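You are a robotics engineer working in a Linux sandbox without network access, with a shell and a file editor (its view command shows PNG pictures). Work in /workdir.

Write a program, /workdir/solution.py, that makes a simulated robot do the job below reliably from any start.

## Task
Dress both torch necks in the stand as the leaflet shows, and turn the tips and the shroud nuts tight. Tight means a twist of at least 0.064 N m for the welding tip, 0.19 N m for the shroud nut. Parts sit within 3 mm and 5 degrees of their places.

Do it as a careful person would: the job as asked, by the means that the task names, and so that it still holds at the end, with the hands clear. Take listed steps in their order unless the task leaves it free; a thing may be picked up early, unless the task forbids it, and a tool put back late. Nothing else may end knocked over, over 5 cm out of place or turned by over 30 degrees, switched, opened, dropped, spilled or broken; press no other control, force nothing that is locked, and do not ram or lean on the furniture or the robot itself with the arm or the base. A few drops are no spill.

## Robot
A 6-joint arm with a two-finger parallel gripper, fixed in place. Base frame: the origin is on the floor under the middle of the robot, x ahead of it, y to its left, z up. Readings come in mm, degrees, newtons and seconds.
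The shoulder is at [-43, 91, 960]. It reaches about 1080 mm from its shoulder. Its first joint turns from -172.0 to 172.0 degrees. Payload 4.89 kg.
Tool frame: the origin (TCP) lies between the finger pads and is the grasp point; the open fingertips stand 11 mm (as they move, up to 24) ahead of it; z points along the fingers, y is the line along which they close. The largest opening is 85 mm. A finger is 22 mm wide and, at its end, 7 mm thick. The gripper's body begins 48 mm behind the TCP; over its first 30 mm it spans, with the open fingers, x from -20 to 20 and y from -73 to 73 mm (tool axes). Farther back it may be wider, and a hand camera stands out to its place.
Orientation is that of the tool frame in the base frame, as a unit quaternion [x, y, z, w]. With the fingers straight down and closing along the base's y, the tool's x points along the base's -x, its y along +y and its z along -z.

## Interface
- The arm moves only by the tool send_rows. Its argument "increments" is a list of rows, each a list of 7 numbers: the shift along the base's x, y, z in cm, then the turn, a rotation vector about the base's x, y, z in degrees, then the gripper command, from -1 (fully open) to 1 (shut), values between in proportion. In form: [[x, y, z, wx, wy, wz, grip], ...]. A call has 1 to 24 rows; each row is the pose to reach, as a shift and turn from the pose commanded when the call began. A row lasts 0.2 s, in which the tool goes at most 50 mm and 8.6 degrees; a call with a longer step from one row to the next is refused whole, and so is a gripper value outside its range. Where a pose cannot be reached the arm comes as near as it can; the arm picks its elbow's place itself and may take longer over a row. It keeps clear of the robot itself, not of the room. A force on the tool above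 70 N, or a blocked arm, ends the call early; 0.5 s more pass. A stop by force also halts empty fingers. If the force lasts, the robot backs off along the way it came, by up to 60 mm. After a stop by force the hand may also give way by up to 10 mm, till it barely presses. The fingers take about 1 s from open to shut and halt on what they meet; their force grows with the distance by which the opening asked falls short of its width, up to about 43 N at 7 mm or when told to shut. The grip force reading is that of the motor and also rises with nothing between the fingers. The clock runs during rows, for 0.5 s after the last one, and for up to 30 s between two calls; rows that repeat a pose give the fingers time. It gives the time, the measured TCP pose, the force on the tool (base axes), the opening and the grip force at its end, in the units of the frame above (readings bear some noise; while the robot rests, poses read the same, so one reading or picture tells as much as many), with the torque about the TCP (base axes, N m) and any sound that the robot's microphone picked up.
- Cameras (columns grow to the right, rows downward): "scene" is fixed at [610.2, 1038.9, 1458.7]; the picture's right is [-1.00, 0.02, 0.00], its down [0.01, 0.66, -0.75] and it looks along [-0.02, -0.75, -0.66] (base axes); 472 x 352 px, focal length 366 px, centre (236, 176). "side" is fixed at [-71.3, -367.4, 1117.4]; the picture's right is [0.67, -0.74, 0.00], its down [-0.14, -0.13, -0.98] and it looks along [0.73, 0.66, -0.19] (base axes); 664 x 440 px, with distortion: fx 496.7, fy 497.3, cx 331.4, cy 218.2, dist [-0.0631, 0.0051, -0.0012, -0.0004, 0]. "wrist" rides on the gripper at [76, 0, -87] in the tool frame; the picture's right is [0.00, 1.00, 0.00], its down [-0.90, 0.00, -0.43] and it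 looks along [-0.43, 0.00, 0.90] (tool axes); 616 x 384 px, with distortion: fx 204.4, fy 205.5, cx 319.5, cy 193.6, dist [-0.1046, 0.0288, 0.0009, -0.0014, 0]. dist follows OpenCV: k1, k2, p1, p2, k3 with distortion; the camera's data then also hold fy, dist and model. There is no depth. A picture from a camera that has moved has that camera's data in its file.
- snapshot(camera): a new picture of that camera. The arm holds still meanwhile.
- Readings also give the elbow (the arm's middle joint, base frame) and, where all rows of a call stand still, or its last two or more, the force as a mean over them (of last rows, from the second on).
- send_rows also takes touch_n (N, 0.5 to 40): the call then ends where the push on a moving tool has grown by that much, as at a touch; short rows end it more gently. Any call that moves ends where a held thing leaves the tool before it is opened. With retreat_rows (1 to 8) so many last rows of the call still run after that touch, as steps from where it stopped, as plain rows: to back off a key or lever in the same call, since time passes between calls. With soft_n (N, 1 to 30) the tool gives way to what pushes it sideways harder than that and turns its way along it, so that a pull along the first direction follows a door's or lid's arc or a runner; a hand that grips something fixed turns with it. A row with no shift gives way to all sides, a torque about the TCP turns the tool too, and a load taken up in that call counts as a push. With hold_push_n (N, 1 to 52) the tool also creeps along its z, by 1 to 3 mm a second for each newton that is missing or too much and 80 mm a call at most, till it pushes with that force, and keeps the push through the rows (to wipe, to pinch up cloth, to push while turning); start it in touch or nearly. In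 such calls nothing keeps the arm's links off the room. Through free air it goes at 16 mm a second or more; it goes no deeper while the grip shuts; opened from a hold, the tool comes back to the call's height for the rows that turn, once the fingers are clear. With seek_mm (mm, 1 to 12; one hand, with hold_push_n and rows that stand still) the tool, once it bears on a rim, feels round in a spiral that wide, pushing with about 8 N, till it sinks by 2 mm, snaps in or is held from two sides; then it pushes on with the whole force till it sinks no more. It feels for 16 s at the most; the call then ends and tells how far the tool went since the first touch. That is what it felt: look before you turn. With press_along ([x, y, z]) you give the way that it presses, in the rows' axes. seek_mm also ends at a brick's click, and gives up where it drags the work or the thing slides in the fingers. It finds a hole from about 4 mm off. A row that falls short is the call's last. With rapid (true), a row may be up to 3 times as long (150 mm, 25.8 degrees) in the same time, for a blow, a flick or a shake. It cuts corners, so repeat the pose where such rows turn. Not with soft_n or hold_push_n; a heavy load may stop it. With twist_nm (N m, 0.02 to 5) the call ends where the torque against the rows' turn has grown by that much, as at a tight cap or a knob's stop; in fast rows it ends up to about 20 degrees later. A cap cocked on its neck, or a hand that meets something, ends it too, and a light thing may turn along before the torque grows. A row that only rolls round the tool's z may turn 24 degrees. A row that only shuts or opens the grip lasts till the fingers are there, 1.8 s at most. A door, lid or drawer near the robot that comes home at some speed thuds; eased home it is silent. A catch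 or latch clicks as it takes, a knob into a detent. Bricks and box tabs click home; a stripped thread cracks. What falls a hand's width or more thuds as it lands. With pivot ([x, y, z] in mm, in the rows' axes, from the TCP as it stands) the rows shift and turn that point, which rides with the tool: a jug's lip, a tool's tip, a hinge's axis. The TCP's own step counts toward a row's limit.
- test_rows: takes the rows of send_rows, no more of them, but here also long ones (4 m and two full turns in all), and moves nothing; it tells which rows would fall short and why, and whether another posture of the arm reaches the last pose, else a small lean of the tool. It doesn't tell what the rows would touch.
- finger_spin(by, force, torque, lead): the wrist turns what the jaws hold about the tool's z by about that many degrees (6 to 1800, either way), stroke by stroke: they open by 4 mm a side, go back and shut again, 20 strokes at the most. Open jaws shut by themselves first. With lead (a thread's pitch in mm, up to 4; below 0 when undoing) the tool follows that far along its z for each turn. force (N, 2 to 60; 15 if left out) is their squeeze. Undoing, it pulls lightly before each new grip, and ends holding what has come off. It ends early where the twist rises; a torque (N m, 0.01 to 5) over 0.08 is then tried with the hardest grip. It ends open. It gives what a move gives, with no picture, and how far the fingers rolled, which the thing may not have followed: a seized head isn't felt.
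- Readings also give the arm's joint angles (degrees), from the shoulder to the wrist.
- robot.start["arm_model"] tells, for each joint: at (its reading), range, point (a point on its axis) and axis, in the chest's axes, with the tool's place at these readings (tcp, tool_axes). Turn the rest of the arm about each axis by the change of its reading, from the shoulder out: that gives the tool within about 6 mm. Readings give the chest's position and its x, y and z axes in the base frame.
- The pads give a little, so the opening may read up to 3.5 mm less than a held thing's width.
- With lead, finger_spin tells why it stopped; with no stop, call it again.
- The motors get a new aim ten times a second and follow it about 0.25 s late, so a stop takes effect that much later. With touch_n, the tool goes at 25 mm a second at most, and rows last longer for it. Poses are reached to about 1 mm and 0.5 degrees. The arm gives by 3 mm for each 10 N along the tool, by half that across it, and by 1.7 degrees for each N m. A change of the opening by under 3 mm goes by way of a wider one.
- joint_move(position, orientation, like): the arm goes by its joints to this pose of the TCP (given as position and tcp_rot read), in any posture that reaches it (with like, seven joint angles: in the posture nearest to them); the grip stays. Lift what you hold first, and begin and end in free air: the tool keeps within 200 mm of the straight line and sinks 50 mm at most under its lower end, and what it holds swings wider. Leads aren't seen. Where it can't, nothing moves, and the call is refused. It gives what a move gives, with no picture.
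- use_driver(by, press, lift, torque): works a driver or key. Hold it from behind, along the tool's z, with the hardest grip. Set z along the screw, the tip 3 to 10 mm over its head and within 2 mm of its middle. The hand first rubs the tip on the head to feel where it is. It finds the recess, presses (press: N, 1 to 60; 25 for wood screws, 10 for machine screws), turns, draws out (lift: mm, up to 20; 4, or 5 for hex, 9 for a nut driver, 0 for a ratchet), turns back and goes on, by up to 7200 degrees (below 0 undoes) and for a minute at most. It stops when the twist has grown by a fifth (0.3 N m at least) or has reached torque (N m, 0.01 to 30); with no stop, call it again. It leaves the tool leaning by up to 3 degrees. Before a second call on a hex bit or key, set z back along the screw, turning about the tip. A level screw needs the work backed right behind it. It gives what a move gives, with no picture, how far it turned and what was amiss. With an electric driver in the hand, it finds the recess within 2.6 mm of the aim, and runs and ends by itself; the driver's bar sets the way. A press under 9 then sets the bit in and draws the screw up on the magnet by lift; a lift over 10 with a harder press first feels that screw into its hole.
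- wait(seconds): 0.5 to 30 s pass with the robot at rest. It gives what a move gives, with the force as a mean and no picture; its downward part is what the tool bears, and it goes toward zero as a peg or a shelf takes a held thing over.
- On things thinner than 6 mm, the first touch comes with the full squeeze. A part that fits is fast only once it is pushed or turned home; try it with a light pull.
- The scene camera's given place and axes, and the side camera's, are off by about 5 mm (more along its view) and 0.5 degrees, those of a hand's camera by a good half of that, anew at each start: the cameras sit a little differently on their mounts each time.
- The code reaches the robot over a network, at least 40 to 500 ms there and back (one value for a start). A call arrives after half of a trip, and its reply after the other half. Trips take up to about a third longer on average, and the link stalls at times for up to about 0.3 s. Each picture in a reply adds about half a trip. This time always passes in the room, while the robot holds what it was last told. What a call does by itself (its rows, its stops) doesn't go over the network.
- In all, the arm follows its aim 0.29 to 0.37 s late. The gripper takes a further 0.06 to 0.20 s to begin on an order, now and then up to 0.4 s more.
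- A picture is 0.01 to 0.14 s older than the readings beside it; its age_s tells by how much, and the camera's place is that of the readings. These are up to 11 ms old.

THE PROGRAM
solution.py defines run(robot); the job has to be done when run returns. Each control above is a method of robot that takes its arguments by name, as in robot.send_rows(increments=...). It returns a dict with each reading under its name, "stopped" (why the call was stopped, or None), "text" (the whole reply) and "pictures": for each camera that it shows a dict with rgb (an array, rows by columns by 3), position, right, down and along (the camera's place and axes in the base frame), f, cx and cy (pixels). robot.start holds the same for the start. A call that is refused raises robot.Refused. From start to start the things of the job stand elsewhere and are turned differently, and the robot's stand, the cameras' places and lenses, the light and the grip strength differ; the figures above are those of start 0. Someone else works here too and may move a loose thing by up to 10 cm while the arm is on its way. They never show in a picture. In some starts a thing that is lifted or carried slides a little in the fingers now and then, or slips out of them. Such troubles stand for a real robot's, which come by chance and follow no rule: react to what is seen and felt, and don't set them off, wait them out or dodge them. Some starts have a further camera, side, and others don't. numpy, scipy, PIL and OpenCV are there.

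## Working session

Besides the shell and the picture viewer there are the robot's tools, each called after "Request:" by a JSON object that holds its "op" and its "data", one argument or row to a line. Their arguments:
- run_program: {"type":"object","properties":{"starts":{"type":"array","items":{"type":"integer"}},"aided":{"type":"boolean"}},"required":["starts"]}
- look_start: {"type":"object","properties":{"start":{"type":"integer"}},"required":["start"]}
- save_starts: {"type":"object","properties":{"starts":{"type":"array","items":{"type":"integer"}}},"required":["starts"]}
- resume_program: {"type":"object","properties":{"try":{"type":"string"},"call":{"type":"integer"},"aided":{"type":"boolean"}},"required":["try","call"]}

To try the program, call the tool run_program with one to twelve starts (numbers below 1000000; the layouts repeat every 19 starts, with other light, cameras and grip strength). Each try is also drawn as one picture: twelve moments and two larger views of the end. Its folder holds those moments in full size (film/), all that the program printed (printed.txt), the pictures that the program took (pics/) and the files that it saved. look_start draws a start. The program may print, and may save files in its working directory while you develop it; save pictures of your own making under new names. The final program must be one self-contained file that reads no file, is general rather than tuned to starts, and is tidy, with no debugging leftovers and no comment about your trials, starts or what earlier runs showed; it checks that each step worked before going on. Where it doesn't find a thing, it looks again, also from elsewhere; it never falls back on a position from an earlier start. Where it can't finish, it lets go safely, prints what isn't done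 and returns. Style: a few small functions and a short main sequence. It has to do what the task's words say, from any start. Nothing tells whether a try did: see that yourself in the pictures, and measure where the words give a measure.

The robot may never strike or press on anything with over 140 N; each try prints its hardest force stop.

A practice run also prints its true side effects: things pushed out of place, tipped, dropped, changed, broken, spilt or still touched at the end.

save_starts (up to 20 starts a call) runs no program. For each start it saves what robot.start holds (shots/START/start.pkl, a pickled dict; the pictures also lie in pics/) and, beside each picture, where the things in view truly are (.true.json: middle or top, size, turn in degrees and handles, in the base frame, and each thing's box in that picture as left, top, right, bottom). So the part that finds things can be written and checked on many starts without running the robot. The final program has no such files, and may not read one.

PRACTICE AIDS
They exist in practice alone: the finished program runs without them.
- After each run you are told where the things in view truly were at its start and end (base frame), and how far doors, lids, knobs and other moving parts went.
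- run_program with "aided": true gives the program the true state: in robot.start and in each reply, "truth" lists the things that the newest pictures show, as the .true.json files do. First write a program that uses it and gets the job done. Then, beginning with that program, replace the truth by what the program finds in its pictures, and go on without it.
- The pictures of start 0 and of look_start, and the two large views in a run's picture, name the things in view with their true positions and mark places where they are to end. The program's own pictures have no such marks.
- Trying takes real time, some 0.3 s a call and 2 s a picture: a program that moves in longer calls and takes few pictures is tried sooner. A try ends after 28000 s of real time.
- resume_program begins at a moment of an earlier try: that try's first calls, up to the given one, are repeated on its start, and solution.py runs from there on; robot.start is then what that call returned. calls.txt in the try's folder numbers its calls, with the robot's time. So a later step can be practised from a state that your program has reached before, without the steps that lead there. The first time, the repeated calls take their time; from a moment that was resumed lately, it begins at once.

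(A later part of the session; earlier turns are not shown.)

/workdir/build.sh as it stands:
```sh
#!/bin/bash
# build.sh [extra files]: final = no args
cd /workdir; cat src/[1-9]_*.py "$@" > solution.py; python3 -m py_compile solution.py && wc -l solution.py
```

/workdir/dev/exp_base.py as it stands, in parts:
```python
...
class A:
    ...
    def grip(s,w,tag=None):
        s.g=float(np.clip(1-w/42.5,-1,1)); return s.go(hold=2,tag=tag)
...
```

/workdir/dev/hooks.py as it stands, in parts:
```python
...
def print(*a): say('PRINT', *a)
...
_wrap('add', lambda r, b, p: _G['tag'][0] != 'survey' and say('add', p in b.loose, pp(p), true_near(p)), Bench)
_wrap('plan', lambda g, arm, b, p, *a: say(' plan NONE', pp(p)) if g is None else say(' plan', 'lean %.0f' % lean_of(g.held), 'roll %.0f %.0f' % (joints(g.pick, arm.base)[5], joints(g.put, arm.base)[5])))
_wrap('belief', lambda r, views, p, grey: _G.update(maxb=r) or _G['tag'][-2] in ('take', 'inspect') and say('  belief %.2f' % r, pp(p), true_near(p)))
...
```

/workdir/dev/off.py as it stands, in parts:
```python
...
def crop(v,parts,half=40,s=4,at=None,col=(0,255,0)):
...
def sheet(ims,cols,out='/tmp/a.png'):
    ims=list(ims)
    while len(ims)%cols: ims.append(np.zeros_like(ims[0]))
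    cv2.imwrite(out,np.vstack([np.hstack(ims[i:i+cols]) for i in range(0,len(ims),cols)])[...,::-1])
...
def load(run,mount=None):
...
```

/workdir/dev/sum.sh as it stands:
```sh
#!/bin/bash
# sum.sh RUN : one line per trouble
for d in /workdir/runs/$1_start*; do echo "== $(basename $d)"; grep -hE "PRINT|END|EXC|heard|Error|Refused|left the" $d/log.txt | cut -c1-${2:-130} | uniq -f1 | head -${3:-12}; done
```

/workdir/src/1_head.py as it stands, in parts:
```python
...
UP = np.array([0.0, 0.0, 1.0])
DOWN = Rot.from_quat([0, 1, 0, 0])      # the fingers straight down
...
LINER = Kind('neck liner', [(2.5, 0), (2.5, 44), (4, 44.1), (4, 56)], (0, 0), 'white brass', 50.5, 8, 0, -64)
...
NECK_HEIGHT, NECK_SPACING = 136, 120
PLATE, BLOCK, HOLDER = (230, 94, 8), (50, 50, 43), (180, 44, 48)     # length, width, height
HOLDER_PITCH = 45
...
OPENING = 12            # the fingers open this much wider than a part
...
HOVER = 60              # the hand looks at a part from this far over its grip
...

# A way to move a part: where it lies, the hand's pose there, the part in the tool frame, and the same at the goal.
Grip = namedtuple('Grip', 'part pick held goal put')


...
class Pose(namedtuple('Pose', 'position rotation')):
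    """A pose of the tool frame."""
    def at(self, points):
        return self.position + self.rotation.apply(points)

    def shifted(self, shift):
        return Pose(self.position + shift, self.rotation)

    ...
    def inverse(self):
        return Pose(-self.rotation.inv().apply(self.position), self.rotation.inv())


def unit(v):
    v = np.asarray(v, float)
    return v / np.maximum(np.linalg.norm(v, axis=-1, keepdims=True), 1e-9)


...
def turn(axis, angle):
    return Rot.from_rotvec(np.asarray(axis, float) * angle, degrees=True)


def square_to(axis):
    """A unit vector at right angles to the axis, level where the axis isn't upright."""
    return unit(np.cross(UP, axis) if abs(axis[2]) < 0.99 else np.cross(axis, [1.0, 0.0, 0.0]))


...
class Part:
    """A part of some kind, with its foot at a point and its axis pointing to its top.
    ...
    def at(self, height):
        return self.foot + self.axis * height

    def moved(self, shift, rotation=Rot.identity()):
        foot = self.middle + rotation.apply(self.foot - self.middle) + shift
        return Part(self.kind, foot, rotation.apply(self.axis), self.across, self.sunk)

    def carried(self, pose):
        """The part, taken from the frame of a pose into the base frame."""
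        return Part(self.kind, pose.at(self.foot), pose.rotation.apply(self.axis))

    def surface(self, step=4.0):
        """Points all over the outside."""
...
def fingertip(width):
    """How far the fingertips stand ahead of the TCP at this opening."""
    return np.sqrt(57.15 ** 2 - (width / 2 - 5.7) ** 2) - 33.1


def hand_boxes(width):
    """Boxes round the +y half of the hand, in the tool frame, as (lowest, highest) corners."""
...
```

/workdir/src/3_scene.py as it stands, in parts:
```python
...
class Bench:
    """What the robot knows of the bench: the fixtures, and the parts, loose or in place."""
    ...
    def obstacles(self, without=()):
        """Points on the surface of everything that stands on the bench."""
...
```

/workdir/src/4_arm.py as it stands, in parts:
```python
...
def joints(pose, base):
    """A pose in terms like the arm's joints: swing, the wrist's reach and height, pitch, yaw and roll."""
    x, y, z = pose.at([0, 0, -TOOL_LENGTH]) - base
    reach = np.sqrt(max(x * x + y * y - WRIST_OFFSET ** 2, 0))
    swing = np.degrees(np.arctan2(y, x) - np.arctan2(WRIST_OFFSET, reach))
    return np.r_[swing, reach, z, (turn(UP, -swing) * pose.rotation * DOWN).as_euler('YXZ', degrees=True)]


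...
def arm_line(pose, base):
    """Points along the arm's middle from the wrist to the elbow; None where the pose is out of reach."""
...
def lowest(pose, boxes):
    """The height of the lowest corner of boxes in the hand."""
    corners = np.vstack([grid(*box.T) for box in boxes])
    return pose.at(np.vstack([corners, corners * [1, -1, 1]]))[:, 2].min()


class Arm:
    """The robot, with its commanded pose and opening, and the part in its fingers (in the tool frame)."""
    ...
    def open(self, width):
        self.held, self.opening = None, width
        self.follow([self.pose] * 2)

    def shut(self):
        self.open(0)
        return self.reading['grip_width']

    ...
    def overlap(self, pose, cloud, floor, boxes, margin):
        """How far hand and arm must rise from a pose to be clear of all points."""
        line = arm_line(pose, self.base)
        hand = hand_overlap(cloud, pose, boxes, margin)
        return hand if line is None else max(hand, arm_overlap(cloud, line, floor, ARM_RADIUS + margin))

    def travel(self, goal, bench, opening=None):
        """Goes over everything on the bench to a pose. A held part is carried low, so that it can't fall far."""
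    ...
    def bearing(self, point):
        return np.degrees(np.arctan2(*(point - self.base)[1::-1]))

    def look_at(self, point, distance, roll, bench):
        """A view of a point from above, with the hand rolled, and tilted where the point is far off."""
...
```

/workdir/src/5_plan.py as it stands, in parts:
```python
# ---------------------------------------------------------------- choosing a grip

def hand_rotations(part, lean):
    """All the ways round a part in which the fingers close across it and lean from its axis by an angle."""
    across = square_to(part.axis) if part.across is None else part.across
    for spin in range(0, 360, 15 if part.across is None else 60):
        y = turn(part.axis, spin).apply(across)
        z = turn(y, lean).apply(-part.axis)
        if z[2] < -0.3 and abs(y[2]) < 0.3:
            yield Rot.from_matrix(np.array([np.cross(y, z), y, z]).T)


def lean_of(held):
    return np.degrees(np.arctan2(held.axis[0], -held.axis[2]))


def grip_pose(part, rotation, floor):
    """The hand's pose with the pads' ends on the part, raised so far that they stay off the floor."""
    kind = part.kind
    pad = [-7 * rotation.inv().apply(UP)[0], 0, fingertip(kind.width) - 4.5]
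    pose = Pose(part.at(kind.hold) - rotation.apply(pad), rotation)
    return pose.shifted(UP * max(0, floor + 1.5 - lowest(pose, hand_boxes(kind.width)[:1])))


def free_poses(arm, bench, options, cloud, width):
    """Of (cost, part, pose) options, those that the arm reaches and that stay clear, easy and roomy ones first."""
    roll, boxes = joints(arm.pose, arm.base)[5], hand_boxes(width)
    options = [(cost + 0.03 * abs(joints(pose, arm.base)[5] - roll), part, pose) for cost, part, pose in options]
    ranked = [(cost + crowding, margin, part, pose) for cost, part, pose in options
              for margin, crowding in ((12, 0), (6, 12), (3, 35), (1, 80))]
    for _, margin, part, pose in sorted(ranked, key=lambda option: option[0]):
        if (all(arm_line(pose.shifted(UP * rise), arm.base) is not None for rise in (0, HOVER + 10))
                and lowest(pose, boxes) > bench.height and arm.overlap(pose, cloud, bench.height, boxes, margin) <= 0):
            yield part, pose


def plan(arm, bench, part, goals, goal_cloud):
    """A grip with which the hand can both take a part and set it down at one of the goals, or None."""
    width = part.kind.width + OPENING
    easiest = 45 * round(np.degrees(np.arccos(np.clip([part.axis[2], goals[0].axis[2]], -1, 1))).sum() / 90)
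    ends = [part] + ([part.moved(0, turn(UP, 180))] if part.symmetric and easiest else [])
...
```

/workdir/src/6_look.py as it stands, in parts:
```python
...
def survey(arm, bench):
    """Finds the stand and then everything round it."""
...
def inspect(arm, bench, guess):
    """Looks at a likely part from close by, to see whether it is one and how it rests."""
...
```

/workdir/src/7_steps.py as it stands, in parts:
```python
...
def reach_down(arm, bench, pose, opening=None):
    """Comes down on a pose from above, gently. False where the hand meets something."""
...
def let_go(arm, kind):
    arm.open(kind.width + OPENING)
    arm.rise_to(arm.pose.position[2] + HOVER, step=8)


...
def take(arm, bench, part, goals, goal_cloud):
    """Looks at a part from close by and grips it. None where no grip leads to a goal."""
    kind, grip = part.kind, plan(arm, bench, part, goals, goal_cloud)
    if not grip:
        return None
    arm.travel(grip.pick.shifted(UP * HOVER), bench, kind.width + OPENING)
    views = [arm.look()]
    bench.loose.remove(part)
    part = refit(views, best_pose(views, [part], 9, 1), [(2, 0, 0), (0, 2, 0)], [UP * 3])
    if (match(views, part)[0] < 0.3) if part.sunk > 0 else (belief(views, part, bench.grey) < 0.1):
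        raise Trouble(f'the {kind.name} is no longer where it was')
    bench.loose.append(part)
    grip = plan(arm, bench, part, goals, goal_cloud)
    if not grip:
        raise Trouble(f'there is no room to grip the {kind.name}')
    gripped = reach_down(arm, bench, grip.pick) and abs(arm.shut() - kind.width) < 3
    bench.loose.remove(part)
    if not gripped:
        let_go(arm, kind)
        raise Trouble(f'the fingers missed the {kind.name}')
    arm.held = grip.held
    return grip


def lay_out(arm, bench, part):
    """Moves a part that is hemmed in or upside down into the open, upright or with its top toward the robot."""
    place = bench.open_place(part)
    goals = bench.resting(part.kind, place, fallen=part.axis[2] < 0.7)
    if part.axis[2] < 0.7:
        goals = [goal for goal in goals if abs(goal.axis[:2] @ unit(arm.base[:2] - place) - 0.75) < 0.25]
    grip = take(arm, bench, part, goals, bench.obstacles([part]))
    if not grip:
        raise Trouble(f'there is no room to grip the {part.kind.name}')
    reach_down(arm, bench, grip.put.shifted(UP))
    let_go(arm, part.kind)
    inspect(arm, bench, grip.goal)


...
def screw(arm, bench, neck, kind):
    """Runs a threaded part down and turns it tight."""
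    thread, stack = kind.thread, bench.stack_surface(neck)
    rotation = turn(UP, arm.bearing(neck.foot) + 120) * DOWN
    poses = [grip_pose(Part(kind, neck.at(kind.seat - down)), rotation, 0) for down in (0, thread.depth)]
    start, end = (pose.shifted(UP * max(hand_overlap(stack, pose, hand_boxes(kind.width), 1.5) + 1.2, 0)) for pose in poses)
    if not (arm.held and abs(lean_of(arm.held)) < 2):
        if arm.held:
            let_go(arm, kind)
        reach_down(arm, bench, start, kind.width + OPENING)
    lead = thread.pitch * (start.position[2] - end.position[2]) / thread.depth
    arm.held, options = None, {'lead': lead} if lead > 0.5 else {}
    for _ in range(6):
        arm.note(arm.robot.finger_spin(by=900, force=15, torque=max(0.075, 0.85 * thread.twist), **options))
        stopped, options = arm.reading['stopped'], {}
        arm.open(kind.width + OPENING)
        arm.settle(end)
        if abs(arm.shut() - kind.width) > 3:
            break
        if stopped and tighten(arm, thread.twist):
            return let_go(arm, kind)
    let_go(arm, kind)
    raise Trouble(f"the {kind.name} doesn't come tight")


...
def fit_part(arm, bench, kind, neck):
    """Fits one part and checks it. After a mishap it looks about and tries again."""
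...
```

```bash
cd /workdir; head -8 runs/020_start40/log.txt | cut -c1-220; grep -nE "^1[3-7][0-9]\." runs/020_start40/moves.txt | cut -c1-230 | tail -22; cat dev/t21.py; sed -n 1,60p dev/off.py
```

```text
 114.8 necks True [670.03 410.33 876.23] [670.09 290.27 876.23] 120.06 mount [ 2.53  1.04 -0.35  0.42  0.1  -0.29]
 114.8 survey: missing [] holder (array([715.06, 116.3 , 740.23]), array([ 0.03, -1.  ,  0.  ])) leaflet (array([871.06, 290.3 , 740.23]), array([ 0., -1.,  0.]))
 114.8 ## neck liner real 213
 114.8  plan lean 0 roll 116 127
 144.0   match 0.68 neck liner [711.2 184.8 772.1] ax [0. 0. 1.] TRUE d=[-0.8  0.8  0.1] tilt 0
 144.0  plan lean 0 roll 116 112
 162.0 PRINT Trying again: the neck liner slipped.
 170.2   on neck False
35:140.2 take/travel send_rows 2 {} [] [670.0, 290.4, 939.5] F [0.04, 0.17, 0.04] M [-0.01, 0.0, 0.01] w 20.2 j6 -120.8 
36:143.0 take/travel send_rows 10 {} [] [712.6, 184.9, 873.5] F [-0.22, -0.29, 0.43] M [0.02, -0.01, 0.02] w 20.2 j6 -115.7 
37:144.0 take/look wait 0 {'seconds': 0.5} [] [712.6, 185.0, 873.5] F [-0.03, 0.1, -0.05] M [-0.04, -0.01, -0.02] w 20.2 j6 -115.7 
38:145.8 take joint_move 0 {} [711.2 184.8 874.2] [710.8, 185.0, 874.4] F [-0.2, 0.2, -0.4] M [0.02, 0.0, 0.02] w 20.2 j6 -115.7 
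39:149.0 take send_rows 12 {'touch_n': 6} [] [712.2, 184.9, 816.9] F [-0.4, 0.2, 0.1] M [-0.01, 0.0, -0.01] w 20.2 j6 -115.7 
40:149.9 take joint_move 0 {} [711.2 184.8 814.2] [710.6, 184.8, 813.8] F [-0.1, 0.6, 0.3] M [0.02, -0.01, -0.02] w 20.2 j6 -115.7 
41:151.4 take send_rows 2 {} [] [710.7, 184.8, 814.0] F [0.08, 0.08, -0.08] M [-0.02, 0.0, 0.02] w 7.6 j6 -115.7 
42:155.3 insert/travel send_rows 6 {} [] [711.0, 184.6, 858.3] F [0.7, -0.5, 1.0] M [0.0, -0.01, 0.01] w 7.6 j6 -115.7 
43:156.4 insert/travel send_rows 2 {} [] [710.8, 186.5, 871.9] F [0.4, 0.1, 0.1] M [0.01, 0.04, 0.01] w 7.6 j6 -115.6 
44:158.5 insert/travel send_rows 6 {} [] [706.8, 242.0, 850.6] F [0.1, -0.4, -0.2] M [-0.02, -0.01, -0.03] w 7.6 j6 -114.4 
45:160.5 insert/travel send_rows 6 {} [] [702.5, 277.5, 945.4] F [0.2, 0.1, 0.2] M [0.0, 0.01, 0.0] w 0.0 j6 -113.8 
46:162.0 insert/travel send_rows 2 {} [] [702.6, 277.5, 945.4] F [0.07, -0.02, 0.0] M [0.04, 0.0, -0.04] w 20.1 j6 -113.8 
47:166.7 travel send_rows 2 {} [] [702.6, 277.5, 945.4] F [0.08, -0.04, 0.01] M [-0.02, -0.02, 0.03] w 85.1 j6 -113.8 
48:169.2 travel send_rows 9 {} [] [669.5, 410.5, 945.8] F [-0.19, 0.57, -0.14] M [-0.03, -0.01, 0.02] w 85.1 j6 -110.3 
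49:170.2 look wait 0 {'seconds': 0.5} [] [669.6, 410.4, 945.9] F [-0.06, 0.1, 0.01] M [0.02, -0.01, 0.0] w 85.1 j6 -110.3 
50:175.6 look_again/travel send_rows 9 {} [] [704.1, 275.5, 960.8] F [-0.3, -0.38, 0.14] M [-0.02, -0.01, 0.01] w 85.1 j6 -121.2 
51:176.7 look_again/look wait 0 {'seconds': 0.5} [] [704.1, 275.6, 960.7] F [0.06, 0.16, -0.37] M [0.0, 0.03, -0.02] w 85.1 j6 -121.2 
exec(open('/workdir/dev/off.py').read())
V=load(sys.argv[1]); tag=sys.argv[2]; at=np.array(eval(sys.argv[3]),float); t0,t1=eval(sys.argv[4])
ims=[crop(v,[],half=64,s=3,at=at) for v in V if tag in v.tag and t0<v.d['t']<t1]
sheet(ims[:8],4)
"offline harness"
import glob,json,sys,os,numpy as np,cv2
src=''.join(open(f).read() for f in sorted(glob.glob('/workdir/src/[1-9]_*.py')))
exec(compile(src,'src','exec'))
np.set_printoptions(suppress=True,linewidth=170,precision=2)
CAM=np.array([[0,1,0],[-0.9,0,-0.43],[-0.43,0,0.9]]); CAM=Rot.from_matrix(CAM).as_matrix()
def lv(path,width=85,mount=np.zeros(6)):
    path=path.replace('.png',''); c=json.load(open(path+'.json')); c['rgb']=cv2.imread(path+'.png')[...,::-1].copy()
    A=np.array([c['right'],c['down'],c['along']]); R=Rot.from_matrix(A.T@CAM); p=np.array(c['position'])-R.apply([76,0,-87])
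    v=View(c,Pose(p,R),width,np.array(mount,float)); v.p,v.R,v.raw,v.name=p,R,c['rgb'],os.path.basename(path); return v
def crop(v,parts,half=40,s=4,at=None,col=(0,255,0)):
    c=np.round(v.project(parts[0].middle if at is None else at)).astype(int)
    M=np.array([[s,0,-(c[0]-half)*s],[0,s,-(c[1]-half)*s]],float)
    im=cv2.warpAffine(v.raw,M,(2*half*s,2*half*s),flags=cv2.INTER_CUBIC)
    for p in parts:
        for uv in v.project(p.outline(v.eye,2.0)[0]):
            cv2.circle(im,tuple(np.round((uv*s+M[:,2])*4).astype(int).tolist()),2,col,-1,cv2.LINE_AA,2)
    cv2.putText(im,v.name[:3],(3,14),0,0.5,(255,255,0),1)
    return im
def sheet(ims,cols,out='/tmp/a.png'):
    ims=list(ims)
    while len(ims)%cols: ims.append(np.zeros_like(ims[0]))
    cv2.imwrite(out,np.vstack([np.hstack(ims[i:i+cols]) for i in range(0,len(ims),cols)])[...,::-1])
import pickle
K={k.name:k for k in STEPS}
def load(run,mount=None):
    f=open(f'/workdir/runs/{run}/views.pk','rb'); D=[]
    while True:
        try: D.append(pickle.load(f))
        except Exception: break
    V=[]
    for i,d in enumerate(D):
        c=dict(d['pic']); c['rgb']=cv2.imdecode(np.frombuffer(c['rgb'],np.uint8),1)[...,::-1].copy()
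        v=View(c,Pose(d['p'],Rot.from_quat(d['q'])),d['w'],D[-1]['mount'] if mount is None else mount); v.raw,v.name,v.d=c['rgb'],'%03d'%i,d; v.tag='/'.join(d['tag'][:-1]); V.append(v)
    return V

def mk(d):
    c=dict(d['pic']); c['rgb']=cv2.imdecode(np.frombuffer(c['rgb'],np.uint8),1)[...,::-1].copy()
    v=View(c,Pose(d['p'],Rot.from_quat(d['q'])),d['w'],d['mount']); v.raw,v.name,v.d=c['rgb'],d.get('run','')[-2:],d; return v
def tru(d,name,near):
    T=[t for t in d['truth'] or [] if t['name']==name]
    return min(T,key=lambda t:np.linalg.norm(near-t['centre'])) if T else None
```

```bash
cd /workdir; grep -B12 -A25 "found no way" runs/020_start63/log.txt | cut -c1-200; grep -B3 -A40 "liner slipped" runs/020_start63/log.txt | cut -c1-200
```

```text
1403.9    spin fingers rolled: 681.0|strokes: 7|stopped: the twist at the wrist rose  [720.3, 309.4, 864.9]
1507.8    tighten False 32 [0.03, 0.0, 0.05, 0.04, 0.06, 0.05, 0.06, 0.05, 0.04] w 40.3
1507.8    spin fingers rolled: 274.0|strokes: 4|stopped: the twist at the wrist rose  [719.9, 309.8, 865.3]
1546.3    tighten True 2 [0.3, 0.33] w 40.9
1550.7 ## shroud nut real 1896
1550.7  plan lean 0 roll 117 130
1566.2   belief 0.64 shroud nut [915.9 -51.4 747.6] ax [0. 0. 1.] TRUE d=[-1.1  0.6 -0.4] tilt 0
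1566.2  plan lean 0 roll 102 115
1602.6   held [0. 0. 0.] TRUE d=[-0.1  0.5  0.5] tilt 0
1607.3   entered [0. 0.] F [ 0.03 -0.32 -0.63]
1613.7   lowered [719.  189.4 867. ] F [ 0.4 -0.1 -0.3]
1613.7    spin fingers rolled: 880.0|strokes: 9|stopped: the twist at the wrist rose  [720.0, 190.1, 864.7]
1693.1 PRINT Trying again: it found no way there; nothing moved.
1726.3   on neck True
1741.4    spin fingers rolled: 380.0|strokes: 4|stopped: the twist at the wrist rose  [719.3, 190.0, 865.5]
1781.5    tighten True 2 [0.34, 0.33] w 40.5
1785.7 PRINT Both necks are dressed, and their tips and nuts are tight.
1787.1 END real 2113
 203.5  plan lean 0 roll 124 115
 212.8   match 0.61 neck liner [809.   82.6 772. ] ax [0. 0. 1.] TRUE d=[-1.   0.6  0. ] tilt 0
 212.8  plan lean 0 roll 124 130
 233.1 PRINT Trying again: the neck liner slipped.
 240.1   on neck False
 268.0 search neck liner True [(0.36, [802.0, 214.0, 744.0], 0.0), (0.22, [287.0, 159.0, 744.0], 0.0), (0.19, [710.0, 340.0, 787.0], 0.0), (0.17, [592.0, -160.0, 744.0], 0.0)]
 321.2   belief 0.56 neck liner [808.6 201.5 743.9] ax [-0.48  0.87  0.07] TRUE d=[-1.4  0.5  0.9] tilt 88
 321.2 add True neck liner [808.6 201.5 743.9] ax [-0.48  0.87  0.07] TRUE d=[-1.4  0.5  0.9] tilt 88
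 321.2  plan NONE neck liner [808.6 201.5 743.9] ax [-0.48  0.87  0.07]
 321.2  plan lean 120 roll -53 56
 358.0   belief 0.59 neck liner [808.9 200.8 743.9] ax [-0.48  0.88  0.07] TRUE d=[-1.1 -0.2  0.9] tilt 88
 358.0  plan lean 120 roll -54 -27
 428.9   belief 0.56 neck liner [558.1 120.9 743.4] ax [-0.77  0.64  0.06] TRUE d=[-0.9 -0.1  0.4] tilt 88
 428.9 add True neck liner [558.1 120.9 743.4] ax [-0.77  0.64  0.06] TRUE d=[-0.9 -0.1  0.4] tilt 88
 428.9  plan lean -45 roll 132 124
 448.2   belief 0.60 neck liner [557.6 122.1 743.4] ax [-0.78  0.62  0.06] TRUE d=[-1.4  1.1  0.4] tilt 88
 448.2  plan lean -45 roll 133 138
 489.8   held [2.1 0.  2.1] TRUE d=[0.4 0.1 2.7] tilt 1
 494.5   entered [0. 0.] F [-0.01  0.07 -0.05]
 500.4   lowered [729.5 171.3 899. ] F [0.6 1.2 0.4]
 504.7 ## insulator ring real 661
 504.7  plan lean 0 roll 100 135
 524.3   belief 0.62 insulator ring [754.4 403.2 747.1] ax [0. 0. 1.] TRUE d=[-0.6  1.2  0.1] tilt 0
 524.3  plan lean 0 roll 99 105
 548.5   held [0. 0. 0.] TRUE d=[-1.   1.   0.3] tilt 0
 553.2   entered [0. 0.] F [ 0.17  0.98 -0.48]
 557.7   lowered [719.4 310.7 866. ] F [-0.2  1.   0.9]
 563.4   on neck True
 563.4 ## insulator ring real 757
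 563.4  plan lean 0 roll 110 100
 573.1   belief 0.59 insulator ring [755.  473.4 747.1] ax [0. 0. 1.] TRUE d=[-1.   0.4  0.1] tilt 0
 573.1  plan lean 0 roll 110 115
 603.0   held [0. 0. 0.] TRUE d=[-0.9  1.8  0.3] tilt 0
 607.7   entered [0. 0.] F [-0.17  2.07 -0.12]
 612.1   lowered [719.5 191.3 866.6] F [-1.9  2.2  2.5]
 618.4   on neck True
 618.4 ## gas diffuser real 816
 618.4  plan lean 0 roll 119 120
 628.6   belief 0.64 gas diffuser [546.4 274.9 750.1] ax [0. 0. 1.] TRUE d=[-0.6  0.9  0.1] tilt 0
 628.6  plan lean 0 roll 119 120
 653.5   held [0. 0. 0.] TRUE d=[-1.   0.8  0.3] tilt 0
 658.1   entered [0. 0.] F [-0.1  -0.06 -0.27]
 661.6   lowered [719.3 310.5 882.7] F [-0.7  0.5  1.7]
 667.2   on neck True
```

```bash
cd /workdir; OMP_NUM_THREADS=1 python3 dev/t21.py 020_start40 inspect 703,294,755 200,250; grep -nE "^16(1[3-9]|[2-9][0-9])\." runs/020_start63/moves.txt | cut -c1-260; grep -n "" runs/020_start63/calls.txt | grep -B3 -A3 -i "refus" | cut -c1-300 | head -20
```

```text
525:1613.7 insert send_rows 4 {'touch_n': 8} [] [719.0, 189.4, 867.0] F [0.4, -0.1, -0.3] M [-0.03, -0.03, 0.0] w 40.8 j6 -115.2 
526:1691.5 screw finger_spin 0 {'by': 900, 'force': 15, 'torque': 0.1615} [] [720.0, 190.1, 864.7] F [-0.06, 0.18, 0.11] M [-0.01, -0.01, 0.04] w 60.6 j6 120.1 fingers rolled: 880.0|strokes: 9|stopped: the twist at the wrist rose to the torque asked for
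527:1693.1 screw send_rows 2 {} [] [720.0, 190.1, 864.7] F [0.07, -0.19, -0.05] M [0.0, -0.02, -0.02] w 52.9 j6 120.1 
```

View /tmp/a.png

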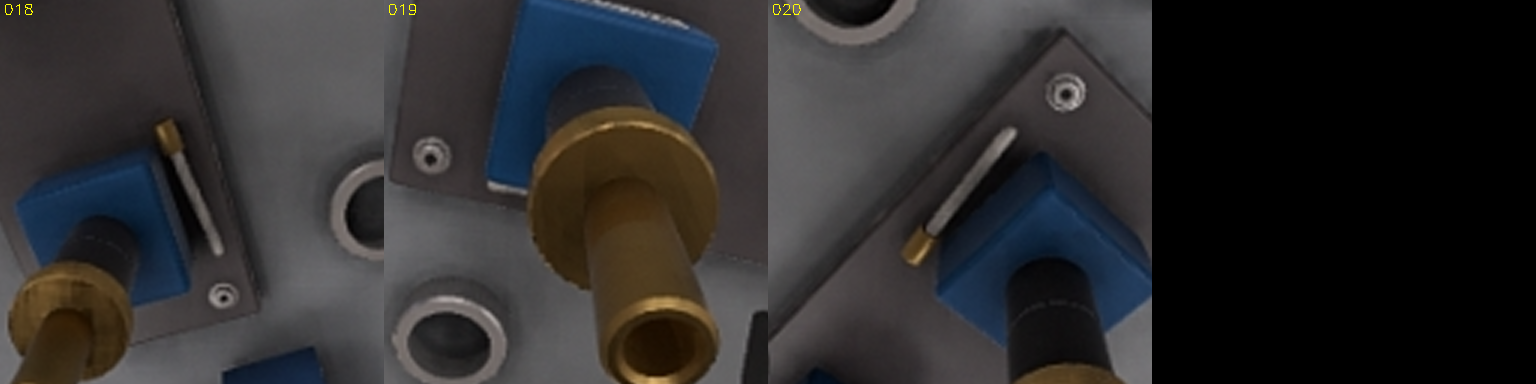

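```bash
cd /workdir; for s in 63 44; do grep -A3 "finger_spin" runs/020_start$s/moves.txt | grep -E "finger_spin|joint_move" | awk '{for(i=1;i<=NF;i++) if($i=="j6") printf "%s %s j6=%s; ", $1, substr($3,1,6), $(i+1)}'; echo; done; python3 - <<'E'
import pickle
s=pickle.load(open('shots/0/start.pkl','rb')); print(s['arm_model']['range'])
E
grep -B2 -A2 "1693" runs/020_start63/calls.txt | cut -c1-300
```

```text
818.3 finger j6=59.7; 824.7 joint_ j6=-130.5; 865.1 finger j6=-7.2; 870.4 joint_ j6=-130.5; 975.7 finger j6=50.4; 982.1 joint_ j6=-131.3; 1022.6 finger j6=-17.5; 1027.7 joint_ j6=-131.4; 1459.5 finger j6=87.4; 1466.6 joint_ j6=-130.6; 1536.1 finger j6=1.5; 1541.7 joint_ j6=-130.5; 1691.5 finger j6=120.1; 1771.4 finger j6=11.4; 1777.2 joint_ j6=-131.4; 
488.4 finger j6=59.8; 494.5 joint_ j6=-130.7; 534.5 finger j6=-6.5; 539.3 joint_ j6=-130.7; 637.9 finger j6=50.3; 643.7 joint_ j6=-131.3; 683.6 finger j6=-16.0; 688.2 joint_ j6=-131.3; 1186.0 finger j6=80.2; 1192.5 joint_ j6=-130.5; 1257.3 finger j6=69.3; 1263.5 joint_ j6=-130.5; 1395.3 finger j6=21.6; 1400.6 joint_ j6=-131.2; 1433.5 finger j6=48.5; 1439.6 joint_ j6=-131.2; 
[[-170.0, 170.0], [-95.0, 112.0], [0.0, 0.0], [2.0, 164.0], [-66.0, 273.0], [-170.0, 170.0], [-175.0, 175.0]]
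586 1613.7 s send_rows
587 1691.5 s finger_spin
588 1693.1 s send_rows
589 1712.3 s send_rows
590 1714.2 s send_rows
```

```bash
cd /workdir; python3 - <<'E'
p='src/1_head.py'; s=open(p).read()
s=s.replace("(230, 94, 8), (50, 50, 43), (180, 44, 48)     #","(230, 94, 12), (50, 50, 43), (180, 44, 48)    #")
s=s.replace('''# A way to move a part: where it lies, the hand's pose there, the part in the tool frame, and the same at the goal.
Grip = namedtuple('Grip', 'part pick held goal put')
''','''# A way to move a part: the hand's pose where it lies, the part in the tool frame, and the hand's pose at its goal.
Grip = namedtuple('Grip', 'pick held put')
''')
open(p,'w').write(s)
open('src/5_plan.py','w').write('''# ---------------------------------------------------------------- choosing a grip

def hand_rotations(part, axis):
    """The hand's rotations, all round a part, in which the part's axis points this way in the tool frame."""
    across = square_to(part.axis) if part.across is None else part.across
    first = Rot.align_vectors([part.axis, across], [axis, [1, 0, 0] if abs(axis[1]) > 0.5 else [0, 1, 0]])[0]
    rotations = [turn(part.axis, spin) * first for spin in range(0, 360, 15 if part.across is None else 60)]
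    return [rotation for rotation in rotations if rotation.apply(UP)[2] < -0.3 and abs(rotation.apply([0, 1, 0])[2]) < 0.3]


def grip_pose(part, rotation, floor):
    """The hand's pose with the pads' ends on the part, raised so far that they stay off the floor."""
    kind = part.kind
    pad = [-7 * rotation.inv().apply(UP)[0], 0, fingertip(kind.width) - 4.5]
    pose = Pose(part.at(kind.hold) - rotation.apply(pad), rotation)
    return pose.shifted(UP * max(0, floor + 1.5 - lowest(pose, hand_boxes(kind.width)[:1])))


def picks(part, goal):
    """The ways to grip a part, as (cost, part, pose): across it or, where it lies and is to lie, by its ends."""
    easiest = 45 * round(np.degrees(np.arccos(np.clip([part.axis[2], goal.axis[2]], -1, 1))).sum() / 90)
    floor = part.surface()[:, 2].min()
    for end in [part] + ([part.moved(0, turn(UP, 180))] if part.symmetric and easiest else []):
        for lean in np.unique(np.outer([-1, 1], easiest + np.arange(-20, 41, 10 if easiest else 5))):
            for rotation in hand_rotations(end, turn([0, 1, 0], -lean).apply(-UP)):
                yield abs(abs(lean) - easiest), end, grip_pose(end, rotation, floor)
    if easiest == 90:
        endwise = Part(part.kind._replace(width=part.length, hold=part.length / 2), part.foot, part.axis)
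        for rotation in hand_rotations(endwise, [0, 1, 0]) + hand_rotations(endwise, [0, -1, 0]):
            for aside in (-8, -4, 0, 4, 8):
                pose = grip_pose(endwise, rotation, floor).shifted(aside * square_to(part.axis))
                yield 70 + abs(aside) + 40 * rotation.apply(UP)[2], endwise, pose


def free_poses(arm, bench, options, cloud):
    """Of (cost, part, pose) options, those that the arm reaches and that stay clear, easy and roomy ones first."""
    roll = joints(arm.pose, arm.base)[5]
    options = [(cost + 0.03 * abs(joints(pose, arm.base)[5] - roll), part, pose) for cost, part, pose in options]
    ranked = [(cost + crowding, margin, part, pose) for cost, part, pose in options
              for margin, crowding in ((12, 0), (6, 12), (3, 35), (1, 80))]
    for _, margin, part, pose in sorted(ranked, key=lambda option: option[0]):
        boxes = hand_boxes(part.kind.width + OPENING)
        if (all(arm_line(pose.shifted(UP * rise), arm.base) is not None for rise in (0, HOVER + 10))
                and lowest(pose, boxes) > bench.height and arm.overlap(pose, cloud, bench.height, boxes, margin) <= 0):
            yield part, pose


def plan(arm, bench, part, goals, goal_cloud):
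    """A grip with which the hand can both take a part and set it down at one of the goals, or None."""
    for gripped, pick in free_poses(arm, bench, picks(part, goals[0]), bench.obstacles([part])):
        held = gripped.carried(pick.inverse())
        puts = [(0, held, Pose(goal.foot - rotation.apply(held.foot), rotation))
                for goal in goals for rotation in hand_rotations(goal, held.axis)]
        for _, put in free_poses(arm, bench, puts, goal_cloud):
            return Grip(pick, held, put)
    return None


''')
p='src/7_steps.py'; s=open(p).read()
s=s.replace('''    arm.travel(grip.pick.shifted(UP * HOVER), bench, kind.width + OPENING)
''','''    arm.travel(grip.pick.shifted(UP * HOVER), bench, grip.held.kind.width + OPENING)
''')
s=s.replace('''    gripped = reach_down(arm, bench, grip.pick) and abs(arm.shut() - kind.width) < 3
''','''    kind = grip.held.kind
    gripped = reach_down(arm, bench, grip.pick, kind.width + OPENING) and abs(arm.shut() - kind.width) < 3
''')
s=s.replace('''        goals = [goal for goal in goals if abs(goal.axis[:2] @ unit(arm.base[:2] - place) - 0.75) < 0.25]
''','''        goals += [goal.moved(0, turn(UP, 180)) for goal in goals if part.symmetric]
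        goals = [goal for goal in goals if goal.axis[:2] @ unit(arm.base[:2] - place) > 0.5]
''')
s=s.replace('''    let_go(arm, part.kind)
    inspect(arm, bench, grip.goal)
''','''    let_go(arm, grip.held.kind)
    laid = grip.held.carried(grip.put)
    inspect(arm, bench, Part(part.kind, laid.foot, laid.axis))
''')
s=s.replace("rotation = turn(UP, arm.bearing(neck.foot) + 120) * DOWN","rotation = turn(UP, arm.bearing(neck.foot)) * DOWN")
s=s.replace("if not (arm.held and abs(lean_of(arm.held)) < 2):","if not (arm.held and arm.held.axis[2] < -0.999):")
open(p,'w').write(s)
p='dev/hooks.py'; s=open(p).read()
s=s.replace("'lean %.0f' % lean_of(g.held)","'axis %s w %.0f' % (g.held.axis.round(2), g.held.kind.width)")
open(p,'w').write(s)
E
cat > dev/bore.py <<'E'
def _run(robot):
    arm, bench = Arm(robot), Bench()
    survey(arm, bench)
    fit_part(arm, bench, LINER, bench.necks[0])
    _G['tag'].append('bore')
    for neck in bench.necks:
        for d in (20, -25):
            R = turn(UP, arm.bearing(neck.foot) + 180 - 80) * DOWN
            _G['job'] = ('bore', neck.foot)
            arm.look_at(neck.foot - R.apply([76, 0, 0]), d, 100, bench)
E
./build.sh dev/hooks.py dev/bore.py
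```

```text
1214 solution.py
```

Request:
{"op": "run_program", "data": {
  "starts": [41,42,46,47,48],
  "aided": true
}}

```text
start 41: the program ran to its end; ended at 281 s after 115 calls; force stops 0; side effects: none; picture: runs/021_start41/film.png
truly, at the start (base frame, mm): neck liner middle [941.0, 36.0, 772.0], turned -94.0 degrees; insulator ring middle [761.0, 346.0, 747.0], turned -62.0 degrees; gas diffuser middle [634.0, 481.0, 750.0], turned 159.0 degrees; spatter guard middle [678.0, 297.0, 747.0], turned -119.0 degrees; gas shroud middle [720.0, -4.0, 776.0], turned 5.0 degrees; neck liner middle [938.0, -9.0, 772.0], turned -94.0 degrees; insulator ring middle [958.0, 488.0, 747.0], turned 99.0 degrees; gas diffuser middle [688.0, 193.0, 750.0], turned -48.0 degrees; spatter guard middle [904.0, 282.0, 747.0], turned 45.0 degrees; gas shroud middle [569.0, 2.0, 776.0], turned 8.0 degrees; welding tip middle [935.0, -54.0, 802.0], turned -4.0 degrees; shroud nut middle [814.0, -184.0, 748.0], turned -178.0 degrees; welding tip middle [932.0, -99.0, 802.0], turned -4.0 degrees; shroud nut middle [887.0, -255.0, 748.0], turned -17.0 degrees
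truly, at the end (base frame, mm): neck liner middle [820.0, 260.0, 840.0], turned -89.0 degrees; insulator ring middle [761.0, 346.0, 747.0], turned -62.0 degrees; gas diffuser middle [634.0, 481.0, 750.0], turned 159.0 degrees; spatter guard middle [678.0, 297.0, 747.0], turned -119.0 degrees; gas shroud middle [720.0, -4.0, 776.0], turned 5.0 degrees; neck liner middle [938.0, -9.0, 772.0], turned -94.0 degrees; insulator ring middle [958.0, 488.0, 747.0], turned 99.0 degrees; gas diffuser middle [688.0, 193.0, 750.0], turned -48.0 degrees; spatter guard middle [904.0, 282.0, 747.0], turned 45.0 degrees; gas shroud middle [569.0, 2.0, 776.0], turned 8.0 degrees; welding tip middle [935.0, -54.0, 802.0], turned -4.0 degrees; shroud nut middle [814.0, -184.0, 748.0], turned -178.0 degrees; welding tip middle [932.0, -99.0, 802.0], turned -4.0 degrees; shroud nut middle [887.0, -255.0, 748.0], turned -17.0 degrees; leaflet middle [1079.0, 201.0, 873.0], turned -91.0 degrees; tip holder middle [937.0, -32.0, 764.0], turned -94.0 degrees

start 42: the program ran to its end; ended at 220 s after 90 calls; force stops 0; side effects: none; picture: runs/021_start42/film.png
truly, at the start (base frame, mm): neck liner middle [839.0, 235.0, 772.0], turned -107.0 degrees; insulator ring middle [623.0, 449.0, 747.0], turned -6.0 degrees; gas diffuser middle [762.0, 702.0, 750.0], turned -89.0 degrees; spatter guard middle [760.0, 623.0, 747.0], turned 5.0 degrees; gas shroud middle [531.0, 76.0, 776.0], turned -42.0 degrees; neck liner middle [826.0, 192.0, 772.0], turned -107.0 degrees; insulator ring middle [525.0, 532.0, 747.0], turned 108.0 degrees; gas diffuser middle [751.0, 552.0, 750.0], turned -110.0 degrees; spatter guard middle [564.0, 604.0, 747.0], turned -112.0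 degrees; gas shroud middle [638.0, -4.0, 776.0], turned 81.0 degrees; welding tip middle [813.0, 149.0, 802.0], turned -17.0 degrees; shroud nut middle [660.0, 248.0, 748.0], turned -114.0 degrees; welding tip middle [800.0, 106.0, 802.0], turned -17.0 degrees; shroud nut middle [807.0, 18.0, 748.0], turned 131.0 degrees
truly, at the end (base frame, mm): neck liner middle [720.0, 460.0, 840.0], turned -89.0 degrees; insulator ring middle [623.0, 449.0, 747.0], turned -6.0 degrees; gas diffuser middle [762.0, 702.0, 750.0], turned -89.0 degrees; spatter guard middle [760.0, 623.0, 747.0], turned 5.0 degrees; gas shroud middle [531.0, 76.0, 776.0], turned -42.0 degrees; neck liner middle [826.0, 192.0, 772.0], turned -107.0 degrees; insulator ring middle [525.0, 532.0, 747.0], turned 108.0 degrees; gas diffuser middle [751.0, 552.0, 750.0], turned -110.0 degrees; spatter guard middle [564.0, 604.0, 747.0], turned -112.0 degrees; gas shroud middle [638.0, -4.0, 776.0], turned 81.0 degrees; welding tip middle [813.0, 149.0, 802.0], turned -17.0 degrees; shroud nut middle [660.0, 248.0, 748.0], turned -114.0 degrees; welding tip middle [800.0, 106.0, 802.0], turned -17.0 degrees; shroud nut middle [807.0, 18.0, 748.0], turned 131.0 degrees; tip holder middle [820.0, 170.0, 764.0], turned -107.0 degrees; leaflet middle [997.0, 382.0, 873.0], turned -90.0 degrees

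start 46: the program ran to its end; ended at 210 s after 88 calls; force stops 0; side effects: none; picture: runs/021_start46/film.png
truly, at the start (base frame, mm): neck liner middle [835.0, 9.0, 772.0], turned -104.0 degrees; insulator ring middle [875.0, 115.0, 747.0], turned -107.0 degrees; gas diffuser middle [902.0, 213.0, 750.0], turned 118.0 degrees; spatter guard middle [678.0, 298.0, 747.0], turned 84.0 degrees; gas shroud middle [956.0, -190.0, 776.0], turned 103.0 degrees; neck liner middle [825.0, -35.0, 772.0], turned -104.0 degrees; insulator ring middle [850.0, 268.0, 747.0], turned 10.0 degrees; gas diffuser middle [799.0, 379.0, 750.0], turned 19.0 degrees; spatter guard middle [724.0, 409.0, 747.0], turned 122.0 degrees; gas shroud middle [699.0, -119.0, 776.0], turned 77.0 degrees; welding tip middle [814.0, -78.0, 802.0], turned -14.0 degrees; shroud nut middle [685.0, 42.0, 748.0], turned -148.0 degrees; welding tip middle [804.0, -122.0, 802.0], turned -14.0 degrees; shroud nut middle [651.0, -58.0, 748.0], turned 161.0 degrees
truly, at the end (base frame, mm): neck liner middle [770.0, 260.0, 840.0], turned -90.0 degrees; insulator ring middle [875.0, 115.0, 747.0], turned -107.0 degrees; gas diffuser middle [902.0, 213.0, 750.0], turned 118.0 degrees; spatter guard middle [678.0, 298.0, 747.0], turned 84.0 degrees; gas shroud middle [956.0, -190.0, 776.0], turned 103.0 degrees; neck liner middle [825.0, -35.0, 772.0], turned -104.0 degrees; insulator ring middle [850.0, 268.0, 747.0], turned 10.0 degrees; gas diffuser middle [799.0, 379.0, 750.0], turned 19.0 degrees; spatter guard middle [724.0, 409.0, 747.0], turned 122.0 degrees; gas shroud middle [699.0, -119.0, 776.0], turned 77.0 degrees; welding tip middle [814.0, -78.0, 802.0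], turned -14.0 degrees; shroud nut middle [685.0, 42.0, 748.0], turned -148.0 degrees; welding tip middle [804.0, -122.0, 802.0], turned -14.0 degrees; shroud nut middle [651.0, -58.0, 748.0], turned 161.0 degrees; tip holder middle [820.0, -57.0, 764.0], turned -104.0 degrees; leaflet middle [1044.0, 262.0, 873.0], turned -86.0 degrees

start 47: the program ran to its end; ended at 211 s after 89 calls; force stops 0; side effects: none; picture: runs/021_start47/film.png
truly, at the start (base frame, mm): neck liner middle [881.0, 44.0, 772.0], turned -103.0 degrees; insulator ring middle [904.0, 344.0, 747.0], turned -2.0 degrees; gas diffuser middle [894.0, 254.0, 750.0], turned 52.0 degrees; spatter guard middle [586.0, 279.0, 747.0], turned -35.0 degrees; gas shroud middle [683.0, -55.0, 776.0], turned 165.0 degrees; neck liner middle [872.0, 0.0, 772.0], turned -103.0 degrees; insulator ring middle [686.0, 330.0, 747.0], turned 172.0 degrees; gas diffuser middle [830.0, 459.0, 750.0], turned 159.0 degrees; spatter guard middle [664.0, 191.0, 747.0], turned 37.0 degrees; gas shroud middle [695.0, 38.0, 776.0], turned 27.0 degrees; welding tip middle [862.0, -44.0, 802.0], turned -13.0 degrees; shroud nut middle [672.0, 123.0, 748.0], turned -49.0 degrees; welding tip middle [852.0, -88.0, 802.0], turned -13.0 degrees; shroud nut middle [659.0, 265.0, 748.0], turned 143.0 degrees
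truly, at the end (base frame, mm): neck liner middle [770.0, 310.0, 840.0], turned -87.0 degrees; insulator ring middle [904.0, 344.0, 747.0], turned -2.0 degrees; gas diffuser middle [894.0, 254.0, 750.0], turned 52.0 degrees; spatter guard middle [586.0, 279.0, 747.0], turned -35.0 degrees; gas shroud middle [683.0, -55.0, 776.0], turned 165.0 degrees; neck liner middle [871.0, 0.0, 772.0], turned -102.0 degrees; insulator ring middle [686.0, 330.0, 747.0], turned 172.0 degrees; gas diffuser middle [830.0, 459.0, 750.0], turned 159.0 degrees; spatter guard middle [664.0, 191.0, 747.0], turned 37.0 degrees; gas shroud middle [695.0, 38.0, 776.0], turned 27.0 degrees; welding tip middle [861.0, -44.0, 802.0], turned -12.0 degrees; shroud nut middle [672.0, 123.0, 748.0], turned -49.0 degrees; welding tip middle [852.0, -88.0, 802.0], turned -12.0 degrees; shroud nut middle [659.0, 265.0, 748.0], turned 143.0 degrees; leaflet middle [1053.0, 288.0, 873.0], turned -92.0 degrees; tip holder middle [866.0, -22.0, 764.0], turned -102.0 degrees

start 48: the program ran to its end; ended at 307 s after 109 calls; force stops 0; side effects: none; picture: runs/021_start48/film.png
truly, at the start (base frame, mm): neck liner middle [875.0, 215.0, 772.0], turned -81.0 degrees; insulator ring middle [774.0, 558.0, 747.0], turned 155.0 degrees; gas diffuser middle [665.0, 486.0, 750.0], turned 46.0 degrees; spatter guard middle [688.0, 655.0, 747.0], turned -8.0 degrees; gas shroud middle [824.0, -78.0, 776.0], turned 54.0 degrees; neck liner middle [882.0, 171.0, 772.0], turned -81.0 degrees; insulator ring middle [592.0, 533.0, 747.0], turned 51.0 degrees; gas diffuser middle [830.0, 549.0, 750.0], turned 142.0 degrees; spatter guard middle [648.0, 609.0, 747.0], turned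 110.0 degrees; gas shroud middle [814.0, 1.0, 776.0], turned 160.0 degrees; welding tip middle [889.0, 126.0, 802.0], turned 9.0 degrees; shroud nut middle [706.0, 126.0, 748.0], turned -123.0 degrees; welding tip middle [897.0, 82.0, 802.0], turned 9.0 degrees; shroud nut middle [607.0, 77.0, 748.0], turned 12.0 degrees
truly, at the end (base frame, mm): neck liner middle [770.0, 460.0, 840.0], turned -59.0 degrees; insulator ring middle [774.0, 558.0, 747.0], turned 155.0 degrees; gas diffuser middle [665.0, 486.0, 750.0], turned 46.0 degrees; spatter guard middle [688.0, 655.0, 747.0], turned -8.0 degrees; gas shroud middle [824.0, -78.0, 776.0], turned 54.0 degrees; neck liner middle [882.0, 171.0, 772.0], turned -81.0 degrees; insulator ring middle [592.0, 533.0, 747.0], turned 51.0 degrees; gas diffuser middle [830.0, 549.0, 750.0], turned 142.0 degrees; spatter guard middle [648.0, 609.0, 747.0], turned 110.0 degrees; gas shroud middle [814.0, 1.0, 776.0], turned 160.0 degrees; welding tip middle [889.0, 127.0, 802.0], turned 9.0 degrees; shroud nut middle [706.0, 126.0, 748.0], turned -123.0 degrees; welding tip middle [897.0, 82.0, 802.0], turned 9.0 degrees; shroud nut middle [607.0, 77.0, 748.0], turned 12.0 degrees; tip holder middle [886.0, 149.0, 764.0], turned -81.0 degrees; leaflet middle [1036.0, 523.0, 873.0], turned -82.0 degrees
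```

```bash
cd /workdir; cat > dev/t24.py <<'E'
exec(open('/workdir/dev/off.py').read())
ims=[]
for s in (41,42,46,47,48):
    V=[v for v in load(f'021_start{s}') if 'bore' in v.tag]
    for v in V:
        n=v.d['job'][1]; print(s,(v.eye-n).round(1), end=' ')
        h=int(12*204/(v.eye-n)[2]/0.9)
        ims.append(cv2.resize(crop(v,[],half=h,s=8,at=n),(200,200)))
    print()
sheet([ims[i*4+j] for j in range(4) for i in range(5)],5)
E
OMP_NUM_THREADS=1 python3 dev/t24.py; dev/sum.sh 021
```

```text
41 [  4.9   1.1 110.7] 41 [ 5.3  1.2 65.9] 41 [  6.4   0.5 110.6] 41 [ 6.6  0.4 73. ] 
42 [  4.6   6.5 112.1] 42 [ 5.2  7.2 65.8] 42 [  6.5   6.6 112.1] 42 [ 6.9  7.7 73.7] 
46 [  8.6   4.3 111.1] 46 [ 8.7  4.2 66.1] 46 [  9.4   2.5 112.1] 46 [10.3  1.8 73.6] 
47 [  4.1   4.6 105.7] 47 [ 3.7  4.4 59.8] 47 [  5.2   4.6 106.2] 47 [ 4.6  2.8 66.8] 
48 [  6.4   4.6 107.9] 48 [ 7.2  5.5 63.4] 48 [  8.    5.3 107.8] 48 [ 8.4  4.8 98.7] 
== 021_start41
 280.8 END real 389
== 021_start42
 219.2 END real 296
== 021_start46
 209.2 END real 294
== 021_start47
 210.3 END real 302
== 021_start48
 306.6 END real 389
```

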